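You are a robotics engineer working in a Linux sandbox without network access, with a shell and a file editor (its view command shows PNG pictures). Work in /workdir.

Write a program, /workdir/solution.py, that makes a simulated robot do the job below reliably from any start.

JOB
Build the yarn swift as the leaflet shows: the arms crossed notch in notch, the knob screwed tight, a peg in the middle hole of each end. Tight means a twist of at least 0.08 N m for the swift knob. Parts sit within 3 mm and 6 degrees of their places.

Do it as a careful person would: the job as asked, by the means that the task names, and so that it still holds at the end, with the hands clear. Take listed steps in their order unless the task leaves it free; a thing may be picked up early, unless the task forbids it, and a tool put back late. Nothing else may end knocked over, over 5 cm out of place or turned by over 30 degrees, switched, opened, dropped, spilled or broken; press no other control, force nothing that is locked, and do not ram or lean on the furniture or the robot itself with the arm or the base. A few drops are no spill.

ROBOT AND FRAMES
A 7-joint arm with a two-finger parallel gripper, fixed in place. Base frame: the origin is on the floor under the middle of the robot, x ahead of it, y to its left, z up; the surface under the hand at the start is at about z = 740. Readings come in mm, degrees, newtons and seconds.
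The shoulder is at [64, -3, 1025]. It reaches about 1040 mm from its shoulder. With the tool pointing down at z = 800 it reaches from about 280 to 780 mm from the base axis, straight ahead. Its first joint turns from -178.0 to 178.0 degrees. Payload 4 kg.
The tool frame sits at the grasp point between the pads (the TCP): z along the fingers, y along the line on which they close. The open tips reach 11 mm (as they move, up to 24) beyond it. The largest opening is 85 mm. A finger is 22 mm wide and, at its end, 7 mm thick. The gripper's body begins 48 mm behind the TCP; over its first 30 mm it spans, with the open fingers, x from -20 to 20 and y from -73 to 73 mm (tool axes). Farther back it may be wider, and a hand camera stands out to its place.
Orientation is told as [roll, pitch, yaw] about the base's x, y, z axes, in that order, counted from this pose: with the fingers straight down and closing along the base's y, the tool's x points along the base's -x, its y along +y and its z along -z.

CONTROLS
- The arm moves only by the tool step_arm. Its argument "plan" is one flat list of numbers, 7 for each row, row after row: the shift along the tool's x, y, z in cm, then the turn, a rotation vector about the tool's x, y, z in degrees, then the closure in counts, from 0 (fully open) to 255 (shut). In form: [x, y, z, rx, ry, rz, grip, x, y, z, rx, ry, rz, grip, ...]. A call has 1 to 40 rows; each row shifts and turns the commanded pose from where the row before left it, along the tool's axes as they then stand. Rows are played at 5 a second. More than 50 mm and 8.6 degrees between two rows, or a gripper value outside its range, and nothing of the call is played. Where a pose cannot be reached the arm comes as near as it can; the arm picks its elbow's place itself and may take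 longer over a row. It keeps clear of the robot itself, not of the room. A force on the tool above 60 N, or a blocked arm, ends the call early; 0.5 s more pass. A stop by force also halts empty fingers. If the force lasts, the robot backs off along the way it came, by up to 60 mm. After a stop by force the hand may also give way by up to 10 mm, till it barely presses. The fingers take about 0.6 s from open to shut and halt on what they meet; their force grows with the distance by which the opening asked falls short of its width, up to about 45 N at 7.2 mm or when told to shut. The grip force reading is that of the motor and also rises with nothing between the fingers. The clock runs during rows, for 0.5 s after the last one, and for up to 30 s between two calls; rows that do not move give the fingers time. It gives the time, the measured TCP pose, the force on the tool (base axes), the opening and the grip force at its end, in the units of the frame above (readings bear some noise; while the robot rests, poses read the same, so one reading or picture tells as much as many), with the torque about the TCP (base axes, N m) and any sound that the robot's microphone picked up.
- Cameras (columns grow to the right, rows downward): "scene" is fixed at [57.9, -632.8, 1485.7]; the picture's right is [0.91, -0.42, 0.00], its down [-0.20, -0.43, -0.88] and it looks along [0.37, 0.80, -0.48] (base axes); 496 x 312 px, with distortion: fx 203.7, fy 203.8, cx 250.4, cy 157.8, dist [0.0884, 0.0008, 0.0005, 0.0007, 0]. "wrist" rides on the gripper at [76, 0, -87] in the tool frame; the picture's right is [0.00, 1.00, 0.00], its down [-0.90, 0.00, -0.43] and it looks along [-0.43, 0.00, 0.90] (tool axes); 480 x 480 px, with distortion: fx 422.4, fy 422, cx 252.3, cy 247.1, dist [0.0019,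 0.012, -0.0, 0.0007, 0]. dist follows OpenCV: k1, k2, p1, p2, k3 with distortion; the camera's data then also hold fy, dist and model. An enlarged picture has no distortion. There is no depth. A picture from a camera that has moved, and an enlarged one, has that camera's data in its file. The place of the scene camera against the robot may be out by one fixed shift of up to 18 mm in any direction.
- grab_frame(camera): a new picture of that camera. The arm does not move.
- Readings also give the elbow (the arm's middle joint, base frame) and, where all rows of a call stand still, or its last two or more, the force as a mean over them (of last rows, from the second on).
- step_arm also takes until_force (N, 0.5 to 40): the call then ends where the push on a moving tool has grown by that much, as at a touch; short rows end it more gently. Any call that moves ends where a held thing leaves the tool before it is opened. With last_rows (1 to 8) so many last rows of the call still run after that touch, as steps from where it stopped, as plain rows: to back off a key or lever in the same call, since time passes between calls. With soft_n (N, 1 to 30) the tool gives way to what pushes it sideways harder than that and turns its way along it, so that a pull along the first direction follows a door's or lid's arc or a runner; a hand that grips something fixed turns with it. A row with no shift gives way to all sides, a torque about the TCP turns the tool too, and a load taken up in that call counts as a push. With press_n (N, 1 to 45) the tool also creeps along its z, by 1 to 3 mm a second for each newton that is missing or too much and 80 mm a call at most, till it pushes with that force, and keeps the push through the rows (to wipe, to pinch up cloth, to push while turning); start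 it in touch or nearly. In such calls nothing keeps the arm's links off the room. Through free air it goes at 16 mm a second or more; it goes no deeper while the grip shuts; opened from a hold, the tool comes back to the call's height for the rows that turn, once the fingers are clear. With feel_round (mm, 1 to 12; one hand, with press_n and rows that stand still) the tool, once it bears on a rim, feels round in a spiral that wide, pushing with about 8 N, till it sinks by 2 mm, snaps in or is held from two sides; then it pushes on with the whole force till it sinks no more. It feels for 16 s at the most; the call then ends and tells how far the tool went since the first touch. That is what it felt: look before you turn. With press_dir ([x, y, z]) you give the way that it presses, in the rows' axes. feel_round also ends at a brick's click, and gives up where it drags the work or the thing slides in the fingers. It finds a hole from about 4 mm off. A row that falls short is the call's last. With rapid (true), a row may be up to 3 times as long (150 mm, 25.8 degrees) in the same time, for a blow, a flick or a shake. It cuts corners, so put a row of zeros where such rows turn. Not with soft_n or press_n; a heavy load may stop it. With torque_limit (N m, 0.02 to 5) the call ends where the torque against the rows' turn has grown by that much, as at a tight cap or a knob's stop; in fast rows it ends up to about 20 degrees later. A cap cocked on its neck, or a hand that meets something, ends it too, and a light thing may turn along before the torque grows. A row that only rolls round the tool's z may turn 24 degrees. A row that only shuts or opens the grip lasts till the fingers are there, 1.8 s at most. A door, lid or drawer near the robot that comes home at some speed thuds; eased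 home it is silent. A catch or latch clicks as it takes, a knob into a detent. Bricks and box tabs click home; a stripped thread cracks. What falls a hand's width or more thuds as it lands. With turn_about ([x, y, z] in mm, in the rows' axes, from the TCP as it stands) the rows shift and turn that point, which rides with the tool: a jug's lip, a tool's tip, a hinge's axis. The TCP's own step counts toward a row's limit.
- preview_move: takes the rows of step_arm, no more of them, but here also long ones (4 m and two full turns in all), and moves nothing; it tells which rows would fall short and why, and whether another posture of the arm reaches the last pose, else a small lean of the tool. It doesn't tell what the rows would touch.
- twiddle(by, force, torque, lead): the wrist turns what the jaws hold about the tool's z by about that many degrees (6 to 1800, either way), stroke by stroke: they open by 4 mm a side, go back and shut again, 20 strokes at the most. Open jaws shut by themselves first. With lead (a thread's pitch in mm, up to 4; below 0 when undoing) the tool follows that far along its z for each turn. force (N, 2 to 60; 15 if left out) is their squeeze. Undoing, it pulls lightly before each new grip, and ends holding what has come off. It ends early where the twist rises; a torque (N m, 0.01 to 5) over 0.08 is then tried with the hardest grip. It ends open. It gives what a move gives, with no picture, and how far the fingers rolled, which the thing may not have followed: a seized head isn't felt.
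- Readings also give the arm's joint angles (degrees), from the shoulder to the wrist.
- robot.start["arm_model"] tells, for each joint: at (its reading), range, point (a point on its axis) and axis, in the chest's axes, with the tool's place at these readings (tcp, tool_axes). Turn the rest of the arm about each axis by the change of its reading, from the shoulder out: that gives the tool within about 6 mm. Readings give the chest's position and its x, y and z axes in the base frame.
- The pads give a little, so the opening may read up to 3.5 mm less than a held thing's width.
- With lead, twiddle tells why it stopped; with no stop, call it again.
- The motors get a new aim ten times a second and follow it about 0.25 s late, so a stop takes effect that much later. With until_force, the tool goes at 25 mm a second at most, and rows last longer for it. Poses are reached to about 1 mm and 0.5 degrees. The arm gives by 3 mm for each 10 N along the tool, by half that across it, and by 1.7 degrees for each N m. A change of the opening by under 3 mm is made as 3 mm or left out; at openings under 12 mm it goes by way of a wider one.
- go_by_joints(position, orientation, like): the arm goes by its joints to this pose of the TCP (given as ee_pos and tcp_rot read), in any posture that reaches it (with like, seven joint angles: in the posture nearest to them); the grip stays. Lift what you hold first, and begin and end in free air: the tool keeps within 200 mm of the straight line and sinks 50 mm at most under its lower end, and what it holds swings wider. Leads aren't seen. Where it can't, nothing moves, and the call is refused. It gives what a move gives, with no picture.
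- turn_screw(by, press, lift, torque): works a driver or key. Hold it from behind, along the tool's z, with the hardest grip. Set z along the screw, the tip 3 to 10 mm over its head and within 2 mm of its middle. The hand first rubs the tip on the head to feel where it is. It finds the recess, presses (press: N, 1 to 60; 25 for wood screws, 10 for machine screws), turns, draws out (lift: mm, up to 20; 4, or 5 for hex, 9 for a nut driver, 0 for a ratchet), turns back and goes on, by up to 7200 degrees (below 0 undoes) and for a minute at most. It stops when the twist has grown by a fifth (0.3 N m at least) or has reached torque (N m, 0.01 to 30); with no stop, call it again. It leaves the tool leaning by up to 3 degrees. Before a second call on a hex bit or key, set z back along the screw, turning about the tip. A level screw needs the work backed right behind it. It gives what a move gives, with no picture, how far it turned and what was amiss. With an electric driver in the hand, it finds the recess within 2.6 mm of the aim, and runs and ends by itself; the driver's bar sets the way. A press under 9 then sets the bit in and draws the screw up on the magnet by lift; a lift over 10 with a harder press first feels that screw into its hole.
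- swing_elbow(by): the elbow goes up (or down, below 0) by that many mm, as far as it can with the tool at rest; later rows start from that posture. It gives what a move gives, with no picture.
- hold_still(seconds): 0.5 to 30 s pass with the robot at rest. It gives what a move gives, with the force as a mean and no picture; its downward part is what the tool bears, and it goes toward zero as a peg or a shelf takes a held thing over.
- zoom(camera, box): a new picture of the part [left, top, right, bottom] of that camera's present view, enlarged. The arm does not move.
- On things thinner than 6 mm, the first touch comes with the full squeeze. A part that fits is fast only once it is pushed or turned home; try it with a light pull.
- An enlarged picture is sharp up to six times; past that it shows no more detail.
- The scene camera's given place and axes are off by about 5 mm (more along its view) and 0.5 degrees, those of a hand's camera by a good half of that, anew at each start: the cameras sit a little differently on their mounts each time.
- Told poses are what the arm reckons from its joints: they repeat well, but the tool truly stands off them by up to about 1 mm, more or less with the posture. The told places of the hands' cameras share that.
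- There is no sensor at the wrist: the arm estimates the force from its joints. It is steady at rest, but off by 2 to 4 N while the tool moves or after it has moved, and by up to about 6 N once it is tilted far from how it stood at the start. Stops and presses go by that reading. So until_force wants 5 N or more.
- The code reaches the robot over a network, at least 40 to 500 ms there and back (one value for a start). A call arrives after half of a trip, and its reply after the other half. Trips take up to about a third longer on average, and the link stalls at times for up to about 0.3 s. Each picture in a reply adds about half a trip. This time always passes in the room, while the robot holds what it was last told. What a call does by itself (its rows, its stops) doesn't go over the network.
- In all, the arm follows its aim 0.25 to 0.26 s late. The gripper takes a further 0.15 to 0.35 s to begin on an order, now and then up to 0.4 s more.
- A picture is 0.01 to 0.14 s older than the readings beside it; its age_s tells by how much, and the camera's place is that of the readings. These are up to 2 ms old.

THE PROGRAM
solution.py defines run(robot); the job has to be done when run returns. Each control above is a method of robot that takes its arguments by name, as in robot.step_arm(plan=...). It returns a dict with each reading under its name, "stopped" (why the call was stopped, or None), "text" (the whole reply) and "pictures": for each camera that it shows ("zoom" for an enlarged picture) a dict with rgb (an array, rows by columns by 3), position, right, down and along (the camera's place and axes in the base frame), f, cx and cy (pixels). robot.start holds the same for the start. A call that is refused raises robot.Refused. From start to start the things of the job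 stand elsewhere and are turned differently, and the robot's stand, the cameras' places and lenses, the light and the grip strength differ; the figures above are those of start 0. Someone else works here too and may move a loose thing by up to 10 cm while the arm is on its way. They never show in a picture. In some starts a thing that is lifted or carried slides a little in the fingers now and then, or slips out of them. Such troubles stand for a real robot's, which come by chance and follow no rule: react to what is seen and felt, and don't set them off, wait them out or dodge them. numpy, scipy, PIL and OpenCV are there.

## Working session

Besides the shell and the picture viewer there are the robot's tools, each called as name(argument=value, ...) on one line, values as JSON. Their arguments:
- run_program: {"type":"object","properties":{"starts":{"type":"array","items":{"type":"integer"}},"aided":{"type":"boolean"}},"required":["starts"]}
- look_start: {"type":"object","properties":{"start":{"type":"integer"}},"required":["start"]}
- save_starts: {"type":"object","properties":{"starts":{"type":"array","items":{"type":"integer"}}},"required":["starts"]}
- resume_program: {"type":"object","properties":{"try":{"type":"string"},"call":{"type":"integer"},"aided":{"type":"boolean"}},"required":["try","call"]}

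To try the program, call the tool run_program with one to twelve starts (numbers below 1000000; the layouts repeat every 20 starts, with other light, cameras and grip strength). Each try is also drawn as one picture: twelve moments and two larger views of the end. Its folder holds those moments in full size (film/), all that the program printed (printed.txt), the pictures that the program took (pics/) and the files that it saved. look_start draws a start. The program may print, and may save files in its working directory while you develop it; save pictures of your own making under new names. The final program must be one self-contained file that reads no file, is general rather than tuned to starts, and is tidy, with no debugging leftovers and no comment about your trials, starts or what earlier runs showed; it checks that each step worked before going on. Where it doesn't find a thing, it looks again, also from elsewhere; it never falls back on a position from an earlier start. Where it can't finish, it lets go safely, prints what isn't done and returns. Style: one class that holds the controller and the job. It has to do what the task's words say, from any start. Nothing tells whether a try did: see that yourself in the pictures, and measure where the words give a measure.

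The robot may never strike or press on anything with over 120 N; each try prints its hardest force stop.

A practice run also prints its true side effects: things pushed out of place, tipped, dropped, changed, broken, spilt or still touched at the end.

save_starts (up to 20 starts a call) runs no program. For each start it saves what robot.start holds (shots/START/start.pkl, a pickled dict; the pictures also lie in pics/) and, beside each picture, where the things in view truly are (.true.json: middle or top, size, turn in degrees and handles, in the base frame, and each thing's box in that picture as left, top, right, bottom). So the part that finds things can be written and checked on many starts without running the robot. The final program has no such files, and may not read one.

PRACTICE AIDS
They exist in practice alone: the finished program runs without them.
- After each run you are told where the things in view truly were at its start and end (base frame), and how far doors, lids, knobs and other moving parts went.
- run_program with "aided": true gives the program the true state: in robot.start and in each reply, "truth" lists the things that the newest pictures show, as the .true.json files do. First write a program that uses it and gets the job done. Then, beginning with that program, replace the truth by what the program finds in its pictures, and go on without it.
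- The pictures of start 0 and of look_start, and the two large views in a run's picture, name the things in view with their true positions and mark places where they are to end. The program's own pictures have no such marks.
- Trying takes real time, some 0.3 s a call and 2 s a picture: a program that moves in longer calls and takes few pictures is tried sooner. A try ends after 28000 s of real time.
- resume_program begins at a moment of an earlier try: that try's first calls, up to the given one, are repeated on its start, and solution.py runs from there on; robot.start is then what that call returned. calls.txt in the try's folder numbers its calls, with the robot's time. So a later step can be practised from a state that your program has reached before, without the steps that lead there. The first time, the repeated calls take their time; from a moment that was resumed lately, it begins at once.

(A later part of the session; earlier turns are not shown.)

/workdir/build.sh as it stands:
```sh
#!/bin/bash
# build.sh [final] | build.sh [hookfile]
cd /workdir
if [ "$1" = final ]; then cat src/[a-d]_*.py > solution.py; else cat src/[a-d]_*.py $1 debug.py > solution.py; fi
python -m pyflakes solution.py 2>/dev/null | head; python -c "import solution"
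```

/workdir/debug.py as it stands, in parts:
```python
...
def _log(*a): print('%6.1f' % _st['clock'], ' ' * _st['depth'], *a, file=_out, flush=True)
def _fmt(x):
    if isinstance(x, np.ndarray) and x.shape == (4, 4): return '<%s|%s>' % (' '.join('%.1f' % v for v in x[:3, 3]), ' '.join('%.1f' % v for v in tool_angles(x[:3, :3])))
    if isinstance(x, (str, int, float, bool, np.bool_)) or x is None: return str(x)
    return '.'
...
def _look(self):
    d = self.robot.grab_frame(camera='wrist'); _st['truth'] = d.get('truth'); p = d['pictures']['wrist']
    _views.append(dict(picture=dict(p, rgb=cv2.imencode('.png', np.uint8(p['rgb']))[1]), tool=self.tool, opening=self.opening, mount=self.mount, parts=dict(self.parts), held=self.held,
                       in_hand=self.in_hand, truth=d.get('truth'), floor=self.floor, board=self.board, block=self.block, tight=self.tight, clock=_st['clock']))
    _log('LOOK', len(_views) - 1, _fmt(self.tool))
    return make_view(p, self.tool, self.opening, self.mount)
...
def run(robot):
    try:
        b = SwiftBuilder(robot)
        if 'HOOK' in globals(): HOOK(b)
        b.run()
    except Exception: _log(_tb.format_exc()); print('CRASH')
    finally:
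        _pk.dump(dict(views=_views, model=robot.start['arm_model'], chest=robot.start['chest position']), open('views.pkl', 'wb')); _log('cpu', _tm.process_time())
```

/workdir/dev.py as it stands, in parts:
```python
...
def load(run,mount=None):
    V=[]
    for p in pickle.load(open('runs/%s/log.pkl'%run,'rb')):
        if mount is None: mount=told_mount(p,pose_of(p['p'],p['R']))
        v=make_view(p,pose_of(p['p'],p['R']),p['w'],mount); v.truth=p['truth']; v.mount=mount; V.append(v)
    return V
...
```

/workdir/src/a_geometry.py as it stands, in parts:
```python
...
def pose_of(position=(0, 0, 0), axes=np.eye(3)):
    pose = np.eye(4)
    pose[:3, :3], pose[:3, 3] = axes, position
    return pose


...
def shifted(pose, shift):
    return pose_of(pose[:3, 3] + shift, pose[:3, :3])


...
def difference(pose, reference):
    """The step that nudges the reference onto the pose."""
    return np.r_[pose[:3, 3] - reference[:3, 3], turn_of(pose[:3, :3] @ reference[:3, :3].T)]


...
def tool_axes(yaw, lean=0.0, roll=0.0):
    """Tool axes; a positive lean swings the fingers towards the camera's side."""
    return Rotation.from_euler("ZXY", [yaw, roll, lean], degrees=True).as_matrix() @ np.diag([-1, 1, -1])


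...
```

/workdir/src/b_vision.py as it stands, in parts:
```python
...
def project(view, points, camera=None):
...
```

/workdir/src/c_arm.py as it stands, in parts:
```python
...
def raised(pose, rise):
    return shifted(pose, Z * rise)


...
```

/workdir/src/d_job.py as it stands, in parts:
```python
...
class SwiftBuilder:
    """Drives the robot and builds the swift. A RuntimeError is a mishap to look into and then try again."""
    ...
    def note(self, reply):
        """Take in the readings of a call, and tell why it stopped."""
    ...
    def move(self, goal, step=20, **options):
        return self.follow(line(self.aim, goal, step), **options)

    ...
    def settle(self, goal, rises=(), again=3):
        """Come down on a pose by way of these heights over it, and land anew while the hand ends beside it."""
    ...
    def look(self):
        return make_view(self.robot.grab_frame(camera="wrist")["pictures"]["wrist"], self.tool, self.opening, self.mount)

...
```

run_program(starts=[1,2,3,4], aided=true)

```text
start 1: the program ran to its end; ended at 1119 s after 540 calls; force stops 0; side effects: none; picture: runs/024_start1/film.png
truly, at the start (base frame, mm): swift arm middle [395.0, 197.0, 758.0], turned -45.0 degrees; swift arm middle [435.0, 238.0, 758.0], turned -45.0 degrees; swift peg middle [296.0, 445.0, 802.0], turned -45.0 degrees; swift peg middle [254.0, 487.0, 802.0], turned -45.0 degrees; swift peg middle [346.0, 494.0, 802.0], turned -45.0 degrees; swift peg middle [303.0, 537.0, 802.0], turned -45.0 degrees; swift knob middle [620.0, 90.0, 762.0], turned 150.0 degrees; yarn swift project board middle [491.0, 293.0, 752.0], turned -45.0 degrees; swift foot middle [515.0, 318.0, 785.0], turned -45.0 degrees
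truly, at the end (base frame, mm): swift arm middle [517.0, 316.0, 798.0], turned -46.0 degrees; swift arm middle [516.0, 316.0, 798.0], turned 44.0 degrees; swift peg middle [624.0, 421.0, 845.0], turned 31.0 degrees; swift peg middle [620.0, 207.0, 845.0], turned 91.0 degrees; swift peg middle [409.0, 211.0, 845.0], turned -46.0 degrees; swift peg middle [413.0, 425.0, 845.0], turned -74.0 degrees; swift knob middle [516.0, 316.0, 822.0], turned -161.0 degrees; swift foot middle [516.0, 316.0, 785.0], turned -45.0 degrees; yarn swift project board middle [491.0, 293.0, 752.0], turned -45.0 degrees; yarn swift leaflet middle [714.0, 533.0, 873.0], turned -43.0 degrees
Trying again, as the upper arm does not go on the stud.
Trying again, as the upper arm is not where it was.
Trying again, as the upper arm is not where it was.
The swift is built.

start 2: the program ran to its end; ended at 90 s after 30 calls; force stops 0; side effects: none; picture: runs/024_start2/film.png
truly, at the start (base frame, mm): swift arm middle [395.0, 268.0, 758.0], turned -45.0 degrees; swift arm middle [435.0, 308.0, 758.0], turned -45.0 degrees; swift peg middle [296.0, 516.0, 802.0], turned -45.0 degrees; swift peg middle [254.0, 558.0, 802.0], turned -45.0 degrees; swift peg middle [346.0, 565.0, 802.0], turned -45.0 degrees; swift peg middle [303.0, 608.0, 802.0], turned -45.0 degrees; swift knob middle [693.0, 290.0, 762.0], turned 170.0 degrees; yarn swift project board middle [491.0, 364.0, 752.0], turned -45.0 degrees; swift foot middle [515.0, 388.0, 785.0], turned -45.0 degrees
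truly, at the end (base frame, mm): swift arm middle [395.0, 268.0, 758.0], turned -45.0 degrees; swift arm middle [435.0, 308.0, 758.0], turned -45.0 degrees; swift peg middle [296.0, 516.0, 802.0], turned -45.0 degrees; swift peg middle [254.0, 558.0, 802.0], turned -45.0 degrees; swift peg middle [346.0, 565.0, 802.0], turned -45.0 degrees; swift peg middle [303.0, 608.0, 802.0], turned -45.0 degrees; swift knob middle [693.0, 290.0, 762.0], turned 170.0 degrees
Giving up, as the foot is nowhere to be seen.
Not done: the lower arm is not on the stud; the upper arm is not on the stud; the knob is not tight; 4 of the pegs are not in their holes.

start 3: the program ran to its end; ended at 425 s after 243 calls; force stops 0; side effects: none; picture: runs/024_start3/film.png
truly, at the start (base frame, mm): swift arm middle [395.0, 339.0, 758.0], turned -45.0 degrees; swift arm middle [435.0, 379.0, 758.0], turned -45.0 degrees; swift peg middle [296.0, 586.0, 802.0], turned -45.0 degrees; swift peg middle [254.0, 629.0, 802.0], turned -45.0 degrees; swift peg middle [346.0, 636.0, 802.0], turned -45.0 degrees; swift peg middle [303.0, 678.0, 802.0], turned -45.0 degrees; swift knob middle [633.0, 314.0, 762.0], turned -101.0 degrees; yarn swift project board middle [491.0, 434.0, 752.0], turned -45.0 degrees; swift foot middle [515.0, 459.0, 785.0], turned -45.0 degrees
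truly, at the end (base frame, mm): swift arm middle [397.0, 340.0, 758.0], turned -45.0 degrees; swift arm middle [516.0, 459.0, 798.0], turned 135.0 degrees; swift peg middle [296.0, 586.0, 802.0], turned -45.0 degrees; swift peg middle [254.0, 629.0, 802.0], turned -45.0 degrees; swift peg middle [346.0, 636.0, 802.0], turned -45.0 degrees; swift peg middle [303.0, 678.0, 802.0], turned -45.0 degrees; swift knob middle [360.0, 517.0, 762.0], turned -41.0 degrees; yarn swift project board middle [491.0, 434.0, 752.0], turned -45.0 degrees; swift foot middle [516.0, 459.0, 785.0], turned -45.0 degrees
Trying again, as the upper arm slipped out of the fingers.
Trying again, as the upper arm cannot be reached.
Trying again, as the upper arm cannot be reached.
Trying again, as the upper arm cannot be reached.
Trying again, as the upper arm cannot be reached.
Trying again, as the upper arm cannot be reached.
Trying again, as the upper arm cannot be reached.
Trying again, as the upper arm cannot be reached.
Trying again, as the upper arm cannot be reached.
Trying again, as the upper arm cannot be reached.
Trying again, as the upper arm cannot be reached.
Trying again, as the upper arm cannot be reached.
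Not done: the upper arm is not on the stud; the knob is not tight; 4 of the pegs are not in their holes.

start 4: the program ran to its end; ended at 593 s after 259 calls; force stops 0; side effects: none; picture: runs/024_start4/film.png
truly, at the start (base frame, mm): swift arm middle [431.0, 162.0, 758.0], turned -45.0 degrees; swift arm middle [471.0, 202.0, 758.0], turned -45.0 degrees; swift peg middle [331.0, 410.0, 802.0], turned -45.0 degrees; swift peg middle [289.0, 452.0, 802.0], turned -45.0 degrees; swift peg middle [381.0, 459.0, 802.0], turned -45.0 degrees; swift peg middle [339.0, 501.0, 802.0], turned -45.0 degrees; swift knob middle [737.0, 205.0, 762.0], turned -4.0 degrees; yarn swift project board middle [526.0, 258.0, 752.0], turned -45.0 degrees; swift foot middle [551.0, 282.0, 785.0], turned -45.0 degrees
truly, at the end (base frame, mm): swift arm middle [551.0, 283.0, 798.0], turned -44.0 degrees; swift arm middle [551.0, 282.0, 798.0], turned 45.0 degrees; swift peg middle [445.0, 175.0, 845.0], turned -119.0 degrees; swift peg middle [658.0, 177.0, 845.0], turned -2.0 degrees; swift peg middle [656.0, 389.0, 845.0], turned 15.0 degrees; swift peg middle [444.0, 388.0, 845.0], turned -90.0 degrees; swift knob middle [551.0, 283.0, 822.0], turned 43.0 degrees; swift foot middle [551.0, 283.0, 785.0], turned -45.0 degrees; yarn swift project board middle [526.0, 258.0, 752.0], turned -45.0 degrees
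The swift is built.
```

```bash
cd /workdir; cat runs/024_start2/log.txt | cut -c1-200 | head -90
```

```text
   0.0  unwind
   8.7  survey
   8.7   find foot
  11.1    LOOK 0 <405.7 402.2 1098.1|-130.7 24.8 -0.2>
  11.1    rough foot 1 0.96 [518.07 390.61 752.28] ax [-0.15 -0.01 57.3 ] h -0.0
  11.1    rough foot 1 0.18 [357.92 648.07 748.79] ax [ 0.03 -0.01 57.3 ] h 0.0
  11.1    rough foot 1 0.06 [380.63 476.78 748.95] ax [-0.02  0.   57.3 ] h -0.0
  11.1    confirm foot .
  14.4     LOOK 1 <493.9 371.7 1007.5|-139.3 25.1 0.0>
  19.1     LOOK 2 <505.4 454.4 1000.1|-80.0 0.4 -0.2>
  19.1     rough foot 2 0.54 [518.46 390.56 752.26] ax [-0.26 -0.26 57.3 ] h -0.0
  19.1      = False sc 0.54 n 346
  24.0    LOOK 3 <157.3 521.5 1097.8|-100.8 25.0 0.2>
  24.0    rough foot 1 0.20 [389.38 655.36 748.67] ax [-0.07 -0.05 57.3 ] h -0.0
  24.0    rough foot 1 0.06 [219.63 475.19 748.89] ax [ 0.01 -0.05 57.3 ] h 0.0
  29.9    LOOK 4 <561.0 177.0 1097.9|-160.6 25.0 -0.1>
  29.9    rough foot 1 0.12 [530.43 358.38 749.11] ax [-0.07 -0.31 57.3 ] h -0.0
  37.5    LOOK 5 <-116.5 499.7 1097.0|-70.6 24.9 0.1>
  47.3    LOOK 6 <582.8 -95.3 1097.4|169.6 25.1 0.1>
  54.0    LOOK 7 <393.3 463.4 976.0|-50.7 5.1 0.0>
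  54.0    rough foot 1 0.12 [494.32 395.16 748.97] ax [ 0.03  0.19 57.3 ] h -0.0
  58.3    LOOK 8 <117.4 567.2 976.3|-20.6 5.1 0.2>
  58.3    rough foot 1 0.07 [207.58 477.07 748.93] ax [-0.12  0.02 57.3 ] h 0.0
  64.4    LOOK 9 <578.9 234.1 975.0|-80.9 5.1 -0.2>
  64.4    rough foot 1 0.06 [536.82 314.26 749.1 ] ax [-0.07  0.02 57.3 ] h 0.0
  72.1    LOOK 10 <-174.0 518.8 975.9|9.2 5.2 -0.2>
  81.0    LOOK 11 <626.9 -56.5 974.9|-110.9 4.9 0.0>
  81.0   !! find LookupError('the foot is nowhere to be seen') Traceback (most recent call last):
  File "solution.py", line 1410, in g
    try: r = f(self, *a, **k)
             ~^^^^^^^^^^^^^^^
  File "solution.py", line 933, in find
    raise LookupError(f"the {name} is nowhere to be seen")
LookupError: the foot is nowhere to be seen

  81.0  let_go
  82.4   unwind
  89.8  cpu 1.365677132
```

```bash
cd /workdir && grep -n -m1 'fit_arm upper' runs/024_start1/log.txt; awk '/fit_arm upper/{c++} c>=1' runs/024_start1/log.txt | cut -c1-190 | grep -v ' settle\| feel_to' | head -130
```

```text
127: 152.2  fit_arm upper arm
 152.2  fit_arm upper arm
 152.2   grasp upper arm .
 152.2    plan upper arm . None
 152.2      = <412.3 260.3 774.7|134.7 0.0 -0.0>
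 155.2    LOOK 26 <412.6 260.1 845.1|134.6 -0.1 0.0>
 155.2    refit upper arm . . 4
 155.2      = True sc 0.95 n 95 [434.92 237.05 757.69] ax [  0.04  -0.04 -57.3 ] h 134.6 err [-0.1 -0.9 -0.3] tilt 180 yaw -45.0
 159.1      = True [0.15 0.34 0.44 0.11 0.11 0.03] F [-0.5, 0.9, 2.8]
 159.1    LOOK 27 <412.6 260.2 781.1|134.6 -0.1 0.0>
 159.1    refit upper arm . . 4
 159.1      = True sc 0.97 n 47 [434.84 237.23 757.73] ax [  0.04  -0.04 -57.3 ] h 134.6 err [-0.2 -0.8 -0.3] tilt 180 yaw -45.0
 166.2      = None [-0.07  0.15  0.11  0.11  0.11  0.04] F [-1.0, 0.1, 0.9]
 168.0     = True
 168.0   lift
 170.1      = True [ 0.06 -0.01  0.26  0.14  0.14  0.02] F [0.2, 0.1, -2.2]
 170.1    LOOK 28 <412.4 260.1 800.0|134.6 -0.2 0.0>
 170.1    check_hold .
 170.1      in hand [32.09  0.22 16.71] [ 0.13 -0.06 57.3 ] sc 0.94 w 26.0 err [-0.3  0.1  0.2] tilt 180 yaw -45.0
 177.6   LOOK 29 <460.3 326.2 866.8|-136.0 0.0 0.2>
 177.6   check_hold .
 177.6     in hand [31.85  0.24 16.95] [-0.06 -0.06 57.3 ] sc 0.85 w 26.0 err [-0.6 -0.9 -0.1] tilt 180 yaw 44.0
 177.6   refit foot . . 3
 177.6     = True sc 0.86 n 59 [515.23 316.68 748.73] ax [ 0.  -0.  57.3] h -0.0 err [ 0.2 -1.3 -0.3] tilt 0 yaw -45.0
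 177.6   refit lower arm . . 3
 177.6     = True sc 0.76 n 51 [515.35 316.17 797.73] ax [ 0.  -0.  57.3] h 134.3 err [ 0.4 -0.8 -0.3] tilt 0 yaw -45.0
 180.4   enter <492.4 294.1 814.6|-135.6 0.1 0.1> 34.0 9
 188.4      = None [ 0.09 -0.15  0.36 -0.28  0.09  0.08] F [1.2, -0.4, -0.3]
 190.7      = True [ 0.09 -0.55 -0.64  0.28 -0.06  0.08] F [0.0, 1.2, 0.3]
 190.7     = True
 190.7   enter <492.4 294.1 814.6|-135.6 0.1 0.1> 11.0 8
 194.3      = None [-0.01  0.15 -0.44 -0.07 -0.12 -0.22] F [-0.3, 0.4, -1.0]
 195.9     STOP stopped in row 5: the force on the tool changed by as much as was asked None [492.3, 294.4, 823.9] [-0.4, 1.0, 1.9] 
 197.5     STOP stopped in row 4: the force on the tool changed by as much as was asked None [492.3, 294.2, 823.9] [-0.8, 1.5, 1.4] 
 197.5      = False [-0.11  0.15  6.26  0.07  0.16 -0.02] F [-0.8, 1.5, 1.4]
 200.8      = None [-0.31 -0.14 -0.24  0.21 -0.13  0.08] F [-0.6, 1.4, 0.1]
 202.7     STOP stopped in row 6: the force on the tool changed by as much as was asked None [492.9, 294.5, 823.7] [0.0, 1.9, 0.9] 
 204.2     STOP stopped in row 4: the force on the tool changed by as much as was asked None [492.9, 294.8, 823.8] [0.0, 0.7, 0.5] 
 204.2      = False [-0.01  0.26  6.16  0.07 -0.12 -0.22] F [0.0, 0.7, 0.5]
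 212.1      = None [ 0.39  0.24  0.36 -0.    0.09  0.18] F [0.8, 4.2, 2.3]
 213.5     STOP stopped in row 4: the force on the tool changed by as much as was asked None [492.1, 293.7, 823.8] [-0.7, 3.8, 0.2] 
 215.3     STOP stopped in row 5: the force on the tool changed by as much as was asked None [492.2, 293.6, 823.7] [1.1, 4.0, 1.0] 
 215.3      = False [0.29 0.04 6.06 0.35 0.01 0.28] F [1.1, 4.0, 1.0]
 223.1      = None [-0.8   0.05  0.06  0.07  0.02 -0.02] F [-2.2, 3.5, 1.0]
 224.5     STOP stopped in row 3: the force on the tool changed by as much as was asked None [492.2, 294.0, 824.0] [-1.7, 3.4, 1.2] 
 226.1     STOP stopped in row 4: the force on the tool changed by as much as was asked None [492.4, 293.8, 823.9] [-0.9, 3.7, 1.5] 
 226.1      = False [-0.5   0.25  6.26  0.42 -0.2   0.18] F [-0.9, 3.7, 1.5]
 233.9      = None [ 0.48 -0.65 -0.24  0.21  0.16 -0.22] F [-0.4, 1.9, 0.1]
 235.3     STOP stopped in row 4: the force on the tool changed by as much as was asked None [492.8, 294.1, 824.0] [0.1, -0.8, 0.4] 
 237.1     STOP stopped in row 5: the force on the tool changed by as much as was asked None [492.6, 294.2, 823.4] [-0.7, 0.3, -1.0] 
 237.1      = False [ 0.68 -0.35  5.76  0.06 -0.41 -0.12] F [-0.7, 0.3, -1.0]
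 237.1     = False
 242.1   LOOK 30 <461.1 325.7 866.2|-135.7 -0.1 0.1>
 242.1   check_hold .
 242.1     in hand [31.53  0.35 16.51] [ 0.6  -0.08 57.3 ] sc 0.81 w 26.0 err [-0.1 -0.6 -1.4] tilt 179 yaw 44.0
 242.1   refit foot . . 3
 242.1     = True sc 0.85 n 57 [515.43 316.07 748.73] ax [ 0.  -0.  57.3] h -0.0 err [ 0.4 -0.9 -0.3] tilt 0 yaw -45.0
 242.1   refit lower arm . . 3
 242.1     = True sc 0.77 n 51 [515.49 315.66 797.73] ax [ 0.  -0.  57.3] h 134.3 err [ 0.5 -1.3 -0.3] tilt 0 yaw -45.0
 244.9   enter <492.9 293.9 814.6|-135.3 -0.6 0.1> 34.0 9
 248.4      = None [-0.33  0.31  0.13  0.2   0.33  0.14] F [0.6, 0.1, -0.1]
 250.7      = True [ 0.27 -0.69  0.13  0.27 -0.16  0.14] F [0.5, 0.7, 0.8]
 250.7     = True
 250.7   enter <492.9 293.9 814.6|-135.3 -0.6 0.1> 11.0 8
 257.4      = None [-0.23 -0.19 -0.37 -0.01 -0.02  0.04] F [-1.2, 1.3, -1.1]
 259.1     STOP stopped in row 5: the force on the tool changed by as much as was asked None [492.6, 293.8, 823.8] [1.0, 1.3, 0.5] 
 260.6     STOP stopped in row 4: the force on the tool changed by as much as was asked None [492.9, 294.2, 823.6] [-0.8, 0.7, 1.8] 
 260.6      = False [-0.03  0.31  6.03  0.06 -0.09  0.04] F [-0.8, 0.7, 1.8]
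 263.9      = None [-0.33 -0.08 -0.06  0.06  0.19 -0.06] F [-1.8, 3.4, 1.9]
 265.3     STOP stopped in row 3: the force on the tool changed by as much as was asked None [493.4, 294.4, 823.6] [-2.0, 1.0, 2.4] 
 266.9     STOP stopped in row 5: the force on the tool changed by as much as was asked None [492.9, 293.8, 823.4] [-1.4, 0.1, 1.3] 
 266.9      = False [-0.53 -0.58  5.84  0.2   0.05  0.04] F [-1.4, 0.1, 1.3]
 274.8      = None [ 0.37  0.3   0.33  0.06 -0.23 -0.06] F [-0.9, 3.8, 1.3]
 276.5     STOP stopped in row 5: the force on the tool changed by as much as was asked None [492.9, 293.5, 823.5] [-1.9, 1.7, 0.3] 
 278.0     STOP stopped in row 4: the force on the tool changed by as much as was asked None [492.9, 293.6, 823.5] [-1.5, 2.1, 0.8] 
 278.0      = False [0.47 0.2  5.93 0.2  0.19 0.04] F [-1.5, 2.1, 0.8]
 285.8      = None [-0.32 -0.29  0.13 -0.08  0.19  0.24] F [-3.0, 3.4, 0.8]
 287.2     STOP stopped in row 3: the force on the tool changed by as much as was asked None [493.0, 293.1, 823.5] [-1.5, 3.2, 1.4] 
 288.7     STOP stopped in row 4: the force on the tool changed by as much as was asked None [493.0, 293.1, 823.4] [-2.8, 3.4, 1.7] 
 288.7      = False [-0.42 -0.29  5.83  0.27 -0.02  0.04] F [-2.8, 3.4, 1.7]
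 295.0      = None [ 0.06 -0.09 -0.07  0.13  0.26 -0.26] F [-0.4, 0.3, -0.2]
 297.0     STOP stopped in row 6: the force on the tool changed by as much as was asked None [492.5, 294.1, 822.7] [0.0, 1.1, 1.7] 
 298.5     STOP stopped in row 4: the force on the tool changed by as much as was asked None [492.3, 294.1, 822.7] [0.1, 0.8, 1.2] 
 298.5      = False [-0.14 -0.29  5.13  0.13 -0.02 -0.06] F [0.1, 0.8, 1.2]
 298.5     = False
 301.2  !! fit_arm RuntimeError('the upper arm does not go on the stud') 
 301.2  let_go
 301.2   put_down
 308.3    LOOK 31 <432.2 195.0 810.5|135.0 -0.3 0.2>
 308.3    check_hold .
 308.3      in hand [31.81  0.38 15.6 ] [ 1.63 -0.11 57.28] sc 0.96 w 26.0 err [-0.7  0.3 -1.3] tilt 178 yaw -45.0
 311.9      = True [-0.14 -0.24  1.65 -0.49  0.03  0.  ] F [0.0, 1.1, 1.0]
 311.9    release
 316.3     LOOK 32 <432.3 195.0 846.7|135.0 -1.1 0.3>
 316.3      = .
 316.3    refit upper arm . . 4
 316.3      = True sc 0.96 n 107 [454.77 171.58 759.83] ax [  0.34  -0.49 -57.3 ] h 134.8 err [-0.2 -0.4  1.8] tilt 180 yaw -45.0
 316.3    refit upper arm . . 3
 316.3      = True sc 0.95 n 107 [454.22 172.   757.73] ax [  0.   -0.  -57.3] h 134.7 err [-0.8  0.  -0.3] tilt 180 yaw -45.0
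 317.6   unwind
 324.9  look_round
 327.8   LOOK 33 <378.9 416.2 1050.7|-127.7 24.9 -0.1>
 331.1   LOOK 34 <492.3 300.7 1050.3|-145.4 25.3 -0.1>
 334.3   LOOK 35 <609.0 187.6 1050.6|-161.3 25.2 -0.2>
 334.3   refit foot . . 3
 334.3     = True sc 0.69 n 213 [515.42 316.32 748.93] ax [-0.31 -0.03 57.3 ] h -0.0 err [-0.8 -0.7 -0.1] tilt 0 yaw -45.0
 334.3   refit lower arm . . 3
 334.3     = True sc 0.72 n 349 [515.31 315.81 797.82] ax [-0.14  0.11 57.3 ] h 134.5 err [-0.7 -0.2 -0.2] tilt 0 yaw -45.0
 334.3   refit upper arm . . 3
 334.3     = True sc 0.86 n 274 [454.04 172.89 757.45] ax [ -0.05   0.06 -57.3 ] h 135.2 err [-1.   0.9 -0.5] tilt 180 yaw -45.0
 334.3   refit first peg . . 3
 334.3     = True sc 0.87 n 163 [295.32 444.82 749.78] ax [ 0.34  0.13 57.3 ] h 0.0 err [-0.4 -0.1 -0.2] tilt 0 yaw -45.0
 334.3   refit second peg . . 3
 334.3     = True sc 0.73 n 121 [253.49 487.52 749.83] ax [ 0.16  0.01 57.3 ] h -0.0 err [-0.4  0.5 -0.2] tilt 0 yaw -45.0
 334.3   refit third peg . . 3
 334.3     = True sc 0.88 n 171 [346.1  494.28 749.52] ax [-0.24 -0.08 57.3 ] h -0.0 err [-0.1  0.2 -0.5] tilt 0 yaw -45.0
 334.3   refit fourth peg . . 3
 334.3     = True sc 0.81 n 171 [304.06 536.88 749.78] ax [-0.17  0.01 57.3 ] h -0.0 err [ 0.9  0.9 -0.2] tilt 0 yaw -45.0
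 334.3   refit knob . . 3
 334.3     = True sc 0.93 n 66 [619.83  90.   748.61] ax [-0.16  0.16 57.3 ] h 0.2 err [-0.2  0.  -0.4] tilt 0 yaw 150.0
 334.3  fit_arm upper arm
 334.3   grasp upper arm .
 334.3    plan upper arm . None
 334.3      = <431.3 195.4 774.7|135.2 -0.1 -0.0>
 341.1    LOOK 36 <431.0 195.0 845.0|135.3 0.0 0.1>
 341.1    refit upper arm . . 4
 341.1      = True sc 0.95 n 95 [454.18 171.79 757.42] ax [ -0.     0.01 -57.3 ] h 134.7 err [-0.8 -0.2 -0.6] tilt 180 yaw -45.0
 345.0      = True [-0.08 -0.13 -0.11 -0.15  0.14  0.12] F [-1.0, 0.7, 0.9]
 345.0    LOOK 37 <431.6 194.4 780.5|134.8 0.0 0.2>
 345.0    refit upper arm . . 4
 345.0      = True sc 0.97 n 47 [454.36 172.21 757.48] ax [ -0.01   0.02 -57.3 ] h 134.7 err [-0.6  0.2 -0.5] tilt 180 yaw -45.0
```

```bash
cd /workdir && awk '/fit_arm upper/{c++} c>=1' runs/024_start3/log.txt | cut -c1-190 | grep -v ' settle\| feel_to' | head -75; awk '$1>180 && $1<200 || NR<3' runs/024_start1/calls.txt | head -5 | cut -c1-200; grep -n '19[0-9]\.' runs/024_start1/calls.txt | cut -c1-160 | head
```

```text
 215.2  fit_arm upper arm
 215.2   grasp upper arm .
 215.2    plan upper arm . None
 215.2      = <417.6 316.2 774.5|-45.2 0.0 -0.0>
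 222.3    LOOK 30 <416.8 317.3 844.2|-45.5 -0.1 -0.1>
 222.3    refit upper arm . . 4
 222.3      = True sc 0.71 n 86 [395.48 339.2  757.57] ax [  0.02  -0.03 -57.3 ] h 134.8 err [ 0.5  0.2 -0.4] tilt 0 yaw -45.0
 225.8      = True [-1.52  0.5  -0.29 -0.04  0.09 -0.3 ] F [0.3, -0.5, 0.1]
 225.8    LOOK 31 <416.5 317.0 780.3|-45.5 0.0 -0.1>
 225.8    refit upper arm . . 4
 225.8      = True sc 0.71 n 47 [392.96 341.62 757.53] ax [  0.02  -0.02 -57.3 ] h 134.8 err [-2.   2.6 -0.5] tilt 0 yaw -45.0
 229.4      = None [-0.31 -0.03  0.25 -0.12  0.02  0.07] F [0.9, -0.9, 0.4]
 231.2     = True
 231.2   lift
 233.2      = True [ 0.11  0.38  0.15 -0.   -0.06  0.04] F [0.0, -0.1, -0.3]
 233.2    LOOK 32 <415.5 319.3 799.8|-45.1 -0.1 0.0>
 233.2    check_hold .
 233.2      in hand [32.36  0.25 17.33] [ 0.09  0.1  57.3 ] sc 0.69 w 25.9 err [-2.1  2.4 -0.6] tilt 0 yaw -45.0
 234.7   STOP stopped in row 4: the held thing left the tool None [415.3, 319.2, 839.0] [1.2, -0.7, -0.3] 
 234.7  !! fit_arm RuntimeError('the upper arm slipped out of the fingers') 
 234.7  let_go
 236.1   unwind
 244.3  look_round
 247.5   LOOK 33 <380.9 555.3 1051.8|-120.5 24.9 0.0>
 250.4   LOOK 34 <494.5 439.2 1050.7|-134.8 25.1 -0.3>
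 253.4   LOOK 35 <609.8 324.5 1051.4|-149.4 25.0 -0.3>
 253.4   refit foot . . 3
 253.4     = True sc 0.78 n 260 [516.16 459.43 749.02] ax [ 0.51 -0.28 57.3 ] h -0.0 err [0.5 0.3 0. ] tilt 0 yaw -45.0
 253.4   refit lower arm . . 3
 253.4     = True sc 0.83 n 372 [516.1  459.14 797.57] ax [ 0.06  0.09 57.3 ] h -45.4 err [ 0.1  0.1 -0.4] tilt 180 yaw 135.0
 253.4   refit upper arm . . 3
 253.4     = False sc 0.21 n 188 [392.61 342.23 821.61] ax [  0.08   0.06 -57.3 ] h 134.9 err [-4.4  2.2 63.6] tilt 0 yaw -45.0
 253.4   refit first peg . . 3
 253.4     = True sc 0.85 n 171 [304.19 678.26 749.17] ax [-0.05  0.14 57.3 ] h 0.0 err [ 1.1  0.4 -0.8] tilt 0 yaw -45.0
 253.4   refit second peg . . 3
 253.4     = True sc 0.85 n 165 [346.67 636.   749.46] ax [-0.11 -0.04 57.3 ] h -0.0 err [ 0.6 -0.  -0.5] tilt 0 yaw -45.0
 253.4   refit third peg . . 3
 253.4     = True sc 0.74 n 176 [253.81 629.36 749.28] ax [ 0.3  -0.16 57.3 ] h 0.0 err [ 0.1  0.2 -0.7] tilt 0 yaw -45.0
 253.4   refit fourth peg . . 3
 253.4     = True sc 0.82 n 169 [296.28 586.41 749.32] ax [ 0.31  0.07 57.3 ] h -0.0 err [ 0.6  0.5 -0.7] tilt 0 yaw -45.0
 253.4   refit knob . . 3
 253.4     = True sc 0.87 n 113 [361.04 516.52 748.54] ax [-0.05 -0.03 57.3 ] h 60.1 err [ 1.  -0.5 -0.5] tilt 0 yaw -41.0
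 253.4   find upper arm
 257.6    LOOK 36 <372.5 323.2 1100.4|-134.3 24.9 0.2>
 257.6    rough upper arm 1 0.95 0.95 0.62 0.60 [397.06 340.2  757.15] ax [-0.14 -0.21 57.3 ] h 134.9
 257.6    rough upper arm 1 0.50 0.50 0.42 0.39 [164.36 527.11 757.73] ax [ 0.99  2.04 57.26] h 145.0
 257.6    rough upper arm 1 0.52 0.52 0.31 0.31 [211.75 567.03 757.11] ax [  0.89  -4.76 -57.1 ] h 120.1
 257.6    rough upper arm 1 0.31 0.30 0.21 0.21 [323.91 598.22 772.93] ax [-0.43  0.85 57.29] h 115.9
 257.6    rough upper arm 1 0.27 [395.98 342.95 823.63] ax [ -3.79   4.26 -57.02] h 134.2
 257.6    confirm upper arm .
 264.3     LOOK 37 <375.2 320.2 980.0|-134.8 24.8 0.2>
 268.4     LOOK 38 <377.8 405.4 970.8|-74.6 -0.2 0.0>
 268.4     rough upper arm 2 0.94 0.87 0.58 0.55 [396.8  339.61 757.41] ax [ 0.43  0.43 57.3 ] h 134.9
 268.4     refit upper arm . . 3
 268.4       = True sc 0.94 n 308 [396.85 339.67 757.51] ax [ 0.  -0.  57.3] h 134.9 err [-0.1 -0.3 -0.5] tilt 0 yaw -45.0
 268.4      = True sc 0.94 n 308 [396.85 339.67 757.51] ax [ 0.  -0.  57.3] h 134.9 err [-0.1 -0.3 -0.5] tilt 0 yaw -45.0
 268.4  fit_arm upper arm
 268.4   grasp upper arm .
 268.4    plan upper arm . None
 268.4     = False
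 268.4  !! fit_arm RuntimeError('the upper arm cannot be reached') 
 268.4  let_go
 271.3   unwind
 276.2  look_round
 279.4   LOOK 39 <380.1 555.4 1050.5|-120.3 24.9 -0.1>
 282.4   LOOK 40 <495.0 439.0 1051.7|-134.6 25.1 0.2>
 285.3   LOOK 41 <610.0 324.5 1051.6|-149.8 25.0 -0.3>
 285.3   refit foot . . 3
 285.3     = True sc 0.73 n 264 [516.   459.23 749.04] ax [ 0.56 -0.   57.3 ] h 0.0 err [0.4 0.2 0. ] tilt 0 yaw -45.0
 285.3   refit lower arm . . 3
 285.3     = True sc 0.83 n 378 [515.97 459.03 797.58] ax [ 0.1   0.19 57.3 ] h -45.3 err [-0.   0.  -0.4] tilt 180 yaw 135.0
 285.3   refit first peg . . 3
 285.3     = True sc 0.84 n 171 [303.7  678.38 749.1 ] ax [ 0.11 -0.02 57.3 ] h 0.0 err [ 0.8  0.4 -0.9] tilt 0 yaw -45.0
 285.3   refit second peg . . 3
 285.3     = True sc 0.88 n 158 [346.83 635.5  749.53] ax [-0.39  0.09 57.3 ] h -0.0 err [ 0.5 -0.4 -0.5] tilt 0 yaw -45.0
1 1.0 s step_arm
2 7.5 s go_by_joints
181 317.6 s step_arm
182 319.9 s step_arm
183 323.6 s go_by_joints
95:95 190.7 s step_arm
96:96 192.0 s step_arm
97:97 193.2 s step_arm
98:98 194.3 s step_arm
99:99 195.9 s step_arm
100:100 197.5 s step_arm
101:101 198.6 s step_arm
102:102 199.7 s step_arm
```

```bash
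cd /workdir && for s in 1 4; do echo == $s; awk '/fit_arm upper/{c=1} /fit_knob/{c=0} c>=1' runs/024_start$s/log.txt | grep 'STOP\|enter\|!!\|= False\|release' | cut -c1-170 | awk '$1>335 || '$s'==4' | head -50; done
```

```text
== 1
 365.9   enter <493.3 293.7 814.3|-135.7 -0.1 -0.1> 34.0 9
 371.5   enter <493.3 293.7 814.3|-135.7 -0.1 -0.1> 11.0 8
 378.1     STOP stopped in row 4: the force on the tool changed by as much as was asked None [492.9, 293.9, 824.1] [-1.3, 0.1, 1.7] 
 379.6     STOP stopped in row 4: the force on the tool changed by as much as was asked None [492.9, 294.0, 823.4] [-0.3, 2.3, 1.1] 
 379.6      = False [-0.38  0.27  6.13  0.15 -0.24 -0.04] F [-0.3, 2.3, 1.1]
 388.7     STOP stopped in row 3: the force on the tool changed by as much as was asked None [493.7, 294.1, 824.3] [-3.4, -1.3, -0.7] 
 390.0     STOP stopped in row 3: the force on the tool changed by as much as was asked None [493.7, 294.1, 823.9] [-4.8, -1.6, 0.4] 
 390.0      = False [-0.08 -0.12  6.63 -0.06 -0.02  0.06] F [-4.8, -1.6, 0.4]
 396.7     STOP stopped in row 5: the force on the tool changed by as much as was asked None [492.9, 293.4, 823.2] [0.0, 0.4, 0.1] 
 397.9     STOP stopped in row 3: the force on the tool changed by as much as was asked None [493.0, 293.5, 823.5] [-1.7, 0.0, 4.2] 
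 397.9      = False [0.22 0.26 6.23 0.02 0.19 0.06] F [-1.7, 0.0, 4.2]
 407.2     STOP stopped in row 4: the force on the tool changed by as much as was asked None [493.2, 293.3, 823.4] [-2.8, 2.6, 0.7] 
 408.8     STOP stopped in row 4: the force on the tool changed by as much as was asked None [493.2, 293.3, 823.4] [-2.4, 1.8, 1.1] 
 408.8      = False [-0.56  0.07  6.13  0.16  0.05  0.26] F [-2.4, 1.8, 1.1]
 417.0     STOP stopped in row 6: the force on the tool changed by as much as was asked None [493.0, 294.4, 822.5] [0.7, 0.6, -1.1] 
 418.6     STOP stopped in row 5: the force on the tool changed by as much as was asked None [493.0, 294.4, 822.3] [0.6, 0.4, 0.1] 
 418.6      = False [ 0.21  0.17  5.03  0.3  -0.1  -0.04] F [0.6, 0.4, 0.1]
 418.6     = False
 426.4   enter <493.5 294.4 814.2|-135.6 -0.9 -0.0> 34.0 9
 433.7   enter <493.5 294.4 814.2|-135.6 -0.9 -0.0> 11.0 8
 439.0     STOP stopped in row 5: the force on the tool changed by as much as was asked None [493.7, 294.2, 823.2] [-1.7, -1.0, 0.3] 
 442.0   release
== 4
 157.7   enter <529.4 259.8 815.5|-134.4 0.1 -0.1> 34.0 9
 162.8   enter <529.4 259.8 815.5|-134.4 0.1 -0.1> 11.0 8
 172.1     STOP stopped in row 7: the force on the tool changed by as much as was asked None [529.9, 259.8, 825.0] [0.1, 1.1, 0.7] 
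 173.5     STOP stopped in row 4: the force on the tool changed by as much as was asked None [530.0, 259.8, 825.0] [0.6, 1.5, -0.1] 
 173.5      = False [ 0.62 -0.02  6.46  0.36 -0.15  0.27] F [0.6, 1.5, -0.1]
 178.5     STOP stopped in row 7: the force on the tool changed by as much as was asked None [530.7, 261.8, 822.0] [1.2, 1.9, 1.1] 
 181.3    STOP stopped in row 5: the force on the tool changed by as much as was asked None [530.7, 261.7, 822.0] [0.9, 1.8, 1.4] 
 183.0    STOP stopped in row 6: the force on the tool changed by as much as was asked None [530.6, 261.8, 822.0] [1.0, 1.6, 1.1] 
 183.0     = False [ 1.22  1.98  6.16  0.   -0.37 -0.13] F [1.0, 1.6, 1.1]
 183.0   release
```

```bash
cd /workdir && python - <<'E'
s=open('debug.py').read()
s=s.replace("""        b = SwiftBuilder(robot)
        if 'HOOK' in globals(): HOOK(b)
        b.run()""","""        if 'STATE' in globals():
            import base64
            S = _pk.loads(base64.b64decode(STATE)); st = robot.start
            st['arm_model'] = S.pop('model'); st['chest position'] = S.pop('chest')
            st['pictures'] = {'wrist': dict(position=[0, 0, 0], right=X, down=Y, along=Z)}
            b = SwiftBuilder(robot); b.__dict__.update(S); b.home = b.home or dict(b.parts); b.calibrated = True
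            b.asked = 0 if b.held else b.opening; b.note(st)
        else: b = SwiftBuilder(robot)
        if 'HOOK' in globals() and HOOK(b): return
        b.run()""")
s=s.replace("_pk.dump(dict(views=_views, model=robot.start['arm_model'], chest=robot.start['chest position'])","_pk.dump(dict(views=_views, model=robot.start['arm_model'], chest=robot.start['chest position'])")
s=s.replace("tight=self.tight, clock=_st['clock']))","tight=self.tight, clock=_st['clock'], home=dict(self.home)))")
open('debug.py','w').write(s)
E
cat > mkstate.py <<'E'
import sys,pickle,glob,base64
d=pickle.load(open(glob.glob('runs/%s*/views.pkl'%sys.argv[1])[0],'rb')); v=d['views'][int(sys.argv[2])]
S={k:v[k] for k in 'parts held in_hand mount floor board block tight home'.split() if k in v}; S.update(model=d['model'],chest=d['chest'])
open('state.py','w').write('STATE = %r\n'%base64.b64encode(pickle.dumps(S)))
print(v['clock']); [print(l.strip()) for l in open(glob.glob('runs/%s*/calls.txt'%sys.argv[1])[0]) if abs(float(l.split()[1])-v['clock'])<4]
E
python mkstate.py 024_start1 29
cat > h_x.py <<'E'
def HOOK(b):
    def rep(tag, r):
        b.note(r); _log(tag, _fmt(b.tool), r['ft_force'], r['wrist_torque'], r['text'][:300].replace('\n',' | '))
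    def snap(tag):
        v = b.look(); c = project(v, b.parts['lower arm'][:3, 3] + 9 * Z)
        p = b.robot.zoom(camera='wrist', box=[int(c[0] - 80), int(c[1] - 80), int(c[0] + 80), int(c[1] + 80)])['pictures']['zoom']
        cv2.imwrite(tag + '.png', np.uint8(p['rgb'])[:, :, ::-1])
    snap('a')
    rep('press', b.robot.step_arm(plan=[0,0,0,0,0,0,255] * 8, press_n=8))
    snap('b')
    rep('feel', b.robot.step_arm(plan=[0,0,0,0,0,0,255] * 8, press_n=8, feel_round=2))
    snap('c')
    return True
E
./build.sh "state.py h_x.py"
```

```text
177.6
86 177.6 s step_arm
87 177.8 s grab_frame
88 180.4 s step_arm
```

resume_program(try="024_start1", call=100, aided=true)

```text
start 1: the program ran to its end; ended at 219 s after 8 calls; force stops 0; side effects: swift arm is still touched; picture: runs/025_start1/film.png
truly, at the start (base frame, mm): swift arm middle [395.0, 197.0, 758.0], turned -45.0 degrees; swift arm middle [435.0, 238.0, 758.0], turned -45.0 degrees; swift peg middle [296.0, 445.0, 802.0], turned -45.0 degrees; swift peg middle [254.0, 487.0, 802.0], turned -45.0 degrees; swift peg middle [346.0, 494.0, 802.0], turned -45.0 degrees; swift peg middle [303.0, 537.0, 802.0], turned -45.0 degrees; swift knob middle [620.0, 90.0, 762.0], turned 150.0 degrees; yarn swift project board middle [491.0, 293.0, 752.0], turned -45.0 degrees; swift foot middle [515.0, 318.0, 785.0], turned -45.0 degrees
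truly, at the end (base frame, mm): swift arm middle [516.0, 318.0, 798.0], turned -45.0 degrees; swift arm middle [516.0, 317.0, 808.0], turned 45.0 degrees; swift peg middle [296.0, 445.0, 802.0], turned -45.0 degrees; swift peg middle [254.0, 487.0, 802.0], turned -45.0 degrees; swift peg middle [346.0, 494.0, 802.0], turned -45.0 degrees; swift peg middle [303.0, 537.0, 802.0], turned -45.0 degrees; swift knob middle [620.0, 90.0, 762.0], turned 150.0 degrees; swift foot middle [515.0, 317.0, 785.0], turned -45.0 degrees; yarn swift project board middle [491.0, 293.0, 752.0], turned -45.0 degrees; yarn swift leaflet middle [714.0, 533.0, 873.0], turned -43.0 degrees
```

```bash
cd /workdir && cat runs/025_start1/log.txt | cut -c1-500; python - <<'E'
import cv2,numpy as np
ims=[cv2.imread('runs/025_start1/%s.png'%t) for t in 'abc']; print(ims[0].shape)
cv2.imwrite('v/t1.png',np.hstack([cv2.resize(i,(520,520)) for i in ims]))
E
```

```text
 197.5  STOP stopped in row 4: the force on the tool changed by as much as was asked None [492.3, 294.3, 824.1] [-0.8, 1.5, 1.4] 
 197.5  STOP stopped in row 4: the force on the tool changed by as much as was asked None [492.3, 294.3, 824.1] [-0.8, 1.5, 1.4] 
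 197.5  LOOK 0 <492.3 294.3 824.1|-135.6 0.0 -0.1>
 200.5  press <492.6 294.5 823.8|-135.6 0.4 -0.1> [-2.3, 0.2, 6.4] [0.15, -0.09, 0.22] clock: 200.5 | ee_pos: [492.6, 294.5, 823.8] | tcp_rot: [-0.1, 0.4, -135.6] | ft_force: [-2.3, 0.2, 6.4] | mean force: [-2.3, 0.32, 5.99] | wrist_torque: [0.15, -0.09, 0.22] | grip_width: 26.0 | grasp_force: 26.9 | joint angles: [42.9, 42.4, 14.9, 88.7, -13.4, 50.2, 21.2] | elbow: [273.0, 190.1, 1334.0] | joints allow 
 200.5  LOOK 1 <492.6 294.5 823.8|-135.6 0.4 -0.1>
 218.0  feel <492.8 294.3 820.8|-135.2 0.9 0.0> [0.6, 4.2, 10.0] [0.12, -0.17, 0.07] clock: 218.0 | ee_pos: [492.8, 294.3, 820.8] | tcp_rot: [0.0, 0.9, -135.2] | ft_force: [0.6, 4.2, 10.0] | mean force: [-0.52, 2.98, 7.48] | wrist_torque: [0.12, -0.17, 0.07] | grip_width: 26.0 | grasp_force: 26.9 | joint angles: [42.0, 42.4, 13.3, 89.3, -12.1, 48.9, 20.5] | elbow: [275.0, 186.1, 1335.1] | joints allow 
 218.0  LOOK 2 <492.8 294.3 820.8|-135.2 0.9 0.0>
 218.0  cpu 0.699415193
(480, 480, 3)
```

View /workdir/v/t1.png

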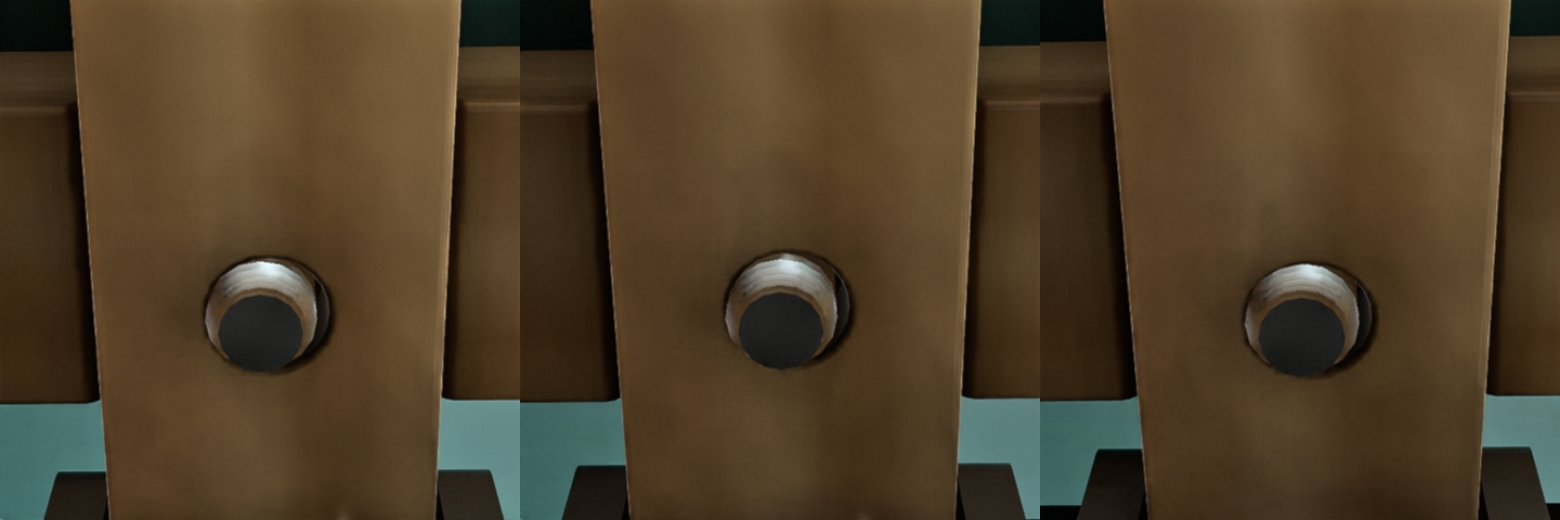

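```bash
cd /workdir && cat > h_x.py <<'E'
def HOOK(b):
    ims = []
    def rep(tag, r):
        b.note(r); _log(tag, _fmt(b.tool), r['ft_force'], r['wrist_torque'])
    def snap(tag):
        v = b.look(); c = project(v, b.parts['lower arm'][:3, 3] + 9 * Z)
        _log([(t['centre'], t['yaw'], t['tilt']) for t in _st['truth'] if 'arm' in t['name'] or 'foot' in t['name']])
        p = b.robot.zoom(camera='wrist', box=[int(c[0] - 80), int(c[1] - 80), int(c[0] + 80), int(c[1] + 80)])['pictures']['zoom']
        ims.append(np.uint8(p['rgb'])[:, :, ::-1]); cv2.imwrite('all.png', np.hstack(ims))
    goal = pose_of([492.4, 294.1, 814.6], tool_axes(-135.6))
    for dx, dy in ((-1.5, 0), (1.5, 0), (0, 1.2), (0, -1.2), (-2.5, 0), (2.5, 0)):
        g = shifted(goal, goal[:3, :3] @ [dx, dy, 0])
        b.settle(raised(g, 11.5), (3,), 1)
        b.move(raised(g, 8), 1.5); _log(dx, dy, 'at', b.tool[:3, :3].T @ difference(b.tool, goal)[:3], b.tool[:3,:3].T @ b.force)
        b.move(raised(g, 7), 1.5); _log(dx, dy, 'at', b.tool[:3, :3].T @ difference(b.tool, goal)[:3], b.tool[:3,:3].T @ b.force)
        snap('')
        if b.force[2] < 2.5 and b.tool[2,3] < goal[2,3] + 7.6: _log('IN?')
    return True
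E
./build.sh "state.py h_x.py"
```

```text
(no output)
```

resume_program(try="024_start1", call=100, aided=true)

```text
start 1: the program ran to its end; ended at 241 s after 42 calls; force stops 0; side effects: swift arm is still touched; picture: runs/026_start1/film.png
truly, at the start (base frame, mm): swift arm middle [395.0, 197.0, 758.0], turned -45.0 degrees; swift arm middle [435.0, 238.0, 758.0], turned -45.0 degrees; swift peg middle [296.0, 445.0, 802.0], turned -45.0 degrees; swift peg middle [254.0, 487.0, 802.0], turned -45.0 degrees; swift peg middle [346.0, 494.0, 802.0], turned -45.0 degrees; swift peg middle [303.0, 537.0, 802.0], turned -45.0 degrees; swift knob middle [620.0, 90.0, 762.0], turned 150.0 degrees; yarn swift project board middle [491.0, 293.0, 752.0], turned -45.0 degrees; swift foot middle [515.0, 318.0, 785.0], turned -45.0 degrees
truly, at the end (base frame, mm): swift arm middle [515.0, 317.0, 798.0], turned -45.0 degrees; swift arm middle [516.0, 317.0, 808.0], turned 44.0 degrees; swift peg middle [296.0, 445.0, 802.0], turned -45.0 degrees; swift peg middle [254.0, 487.0, 802.0], turned -45.0 degrees; swift peg middle [346.0, 494.0, 802.0], turned -45.0 degrees; swift peg middle [303.0, 537.0, 802.0], turned -45.0 degrees; swift foot middle [515.0, 317.0, 785.0], turned -45.0 degrees; yarn swift project board middle [491.0, 293.0, 752.0], turned -45.0 degrees; yarn swift leaflet middle [714.0, 533.0, 873.0], turned -43.0 degrees
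```

```bash
cd /workdir && grep -v 'settle\|LOOK' runs/026_start1/log.txt | cut -c1-230; python - <<'E'
import cv2,numpy as np
im=cv2.imread('runs/026_start1/all.png'); cv2.imwrite('v/t1.png',np.vstack([im[:,:1440],im[:,1440:]]))
E
```

```text
 197.5  STOP stopped in row 4: the force on the tool changed by as much as was asked None [492.3, 294.3, 824.1] [-0.8, 1.5, 1.4] 
 197.5  STOP stopped in row 4: the force on the tool changed by as much as was asked None [492.3, 294.3, 824.1] [-0.8, 1.5, 1.4] 
 201.2    = None [ 0.97  1.15  1.3  -0.   -0.14  0.2 ] F [2.5, 4.6, 0.1]
 202.7  -1.5 0 at [-0.09  0.02 -9.6 ] [ 4.51 -2.86 -1.78]
 204.0  -1.5 0 at [-0.2   0.02 -9.3 ] [ 3.63 -2.63 -4.77]
 204.0  [([515.0, 317.0, 798.0], -45.0, 0), ([515.0, 317.0, 808.0], 45.0, 179), ([515.0, 318.0, 785.0], -45.0, 0)]
 208.4    = None [-0.47 -0.65  2.1   0.14 -0.    0.1 ] F [-5.8, 1.4, 1.2]
 209.9  1.5 0 at [ 0.87 -0.02 -9.6 ] [-2.08 -3.31 -2.1 ]
 211.2  1.5 0 at [ 0.83 -0.08 -9.5 ] [-4.52 -2.65 -5.92]
 211.2  [([515.0, 317.0, 798.0], -45.0, 0), ([516.0, 317.0, 808.0], 45.0, 179), ([515.0, 317.0, 785.0], -45.0, 0)]
 215.7    = None [-0.74  0.66  0.7   0.14  0.14  0.2 ] F [-3.8, 3.8, 1.1]
 217.2  0 1.2 at [ 0.74  0.42 -9.7 ] [-0.11 -5.87 -3.9 ]
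 218.5  0 1.2 at [ 0.78  0.56 -9.59] [-0.87 -7.06 -5.81]
 218.5  [([516.0, 317.0, 798.0], -45.0, 0), ([516.0, 317.0, 808.0], 45.0, 179), ([516.0, 317.0, 785.0], -45.0, 0)]
 222.9    = None [ 0.94 -1.16  0.7   0.21 -0.22 -0.4 ] F [1.6, 0.2, -0.9]
 224.4  0 -1.2 at [-0.14 -0.37 -8.6 ] [ 2.65  0.73 -2.58]
 225.5  0 -1.2 at [-0.07 -0.21 -8.8 ] [ 1.63  0.2  -6.  ]
 225.5  [([516.0, 317.0, 798.0], -45.0, 0), ([515.0, 317.0, 807.0], 45.0, 180), ([516.0, 317.0, 785.0], -45.0, 0)]
 229.9    = None [ 0.49  1.65  0.9   0.35 -0.07  0.1 ] F [4.7, 7.7, 0.7]
 231.4  -2.5 0 at [-0.85  0.2  -9.71] [ 7.44 -0.72 -2.95]
 232.7  -2.5 0 at [-0.99  0.22 -9.71] [ 6.62  0.01 -5.65]
 232.7  [([515.0, 316.0, 798.0], -45.0, 0), ([515.0, 316.0, 808.0], 45.0, 180), ([515.0, 317.0, 785.0], -45.0, 0)]
 237.1    = None [-1.69 -1.45  0.1  -0.49  0.36 -0.1 ] F [-4.8, -2.4, 0.5]
 238.6  2.5 0 at [  0.16   0.1  -10.  ] [-6.82 -0.05 -5.26]
 240.1  2.5 0 at [ 1.2   0.19 -6.9 ] [-10.78  -2.86  -4.4 ]
 240.1  [([515.0, 317.0, 798.0], -45.0, 0), ([516.0, 317.0, 808.0], 44.0, 175), ([515.0, 317.0, 785.0], -45.0, 0)]
 240.1  cpu 0.893984589
```

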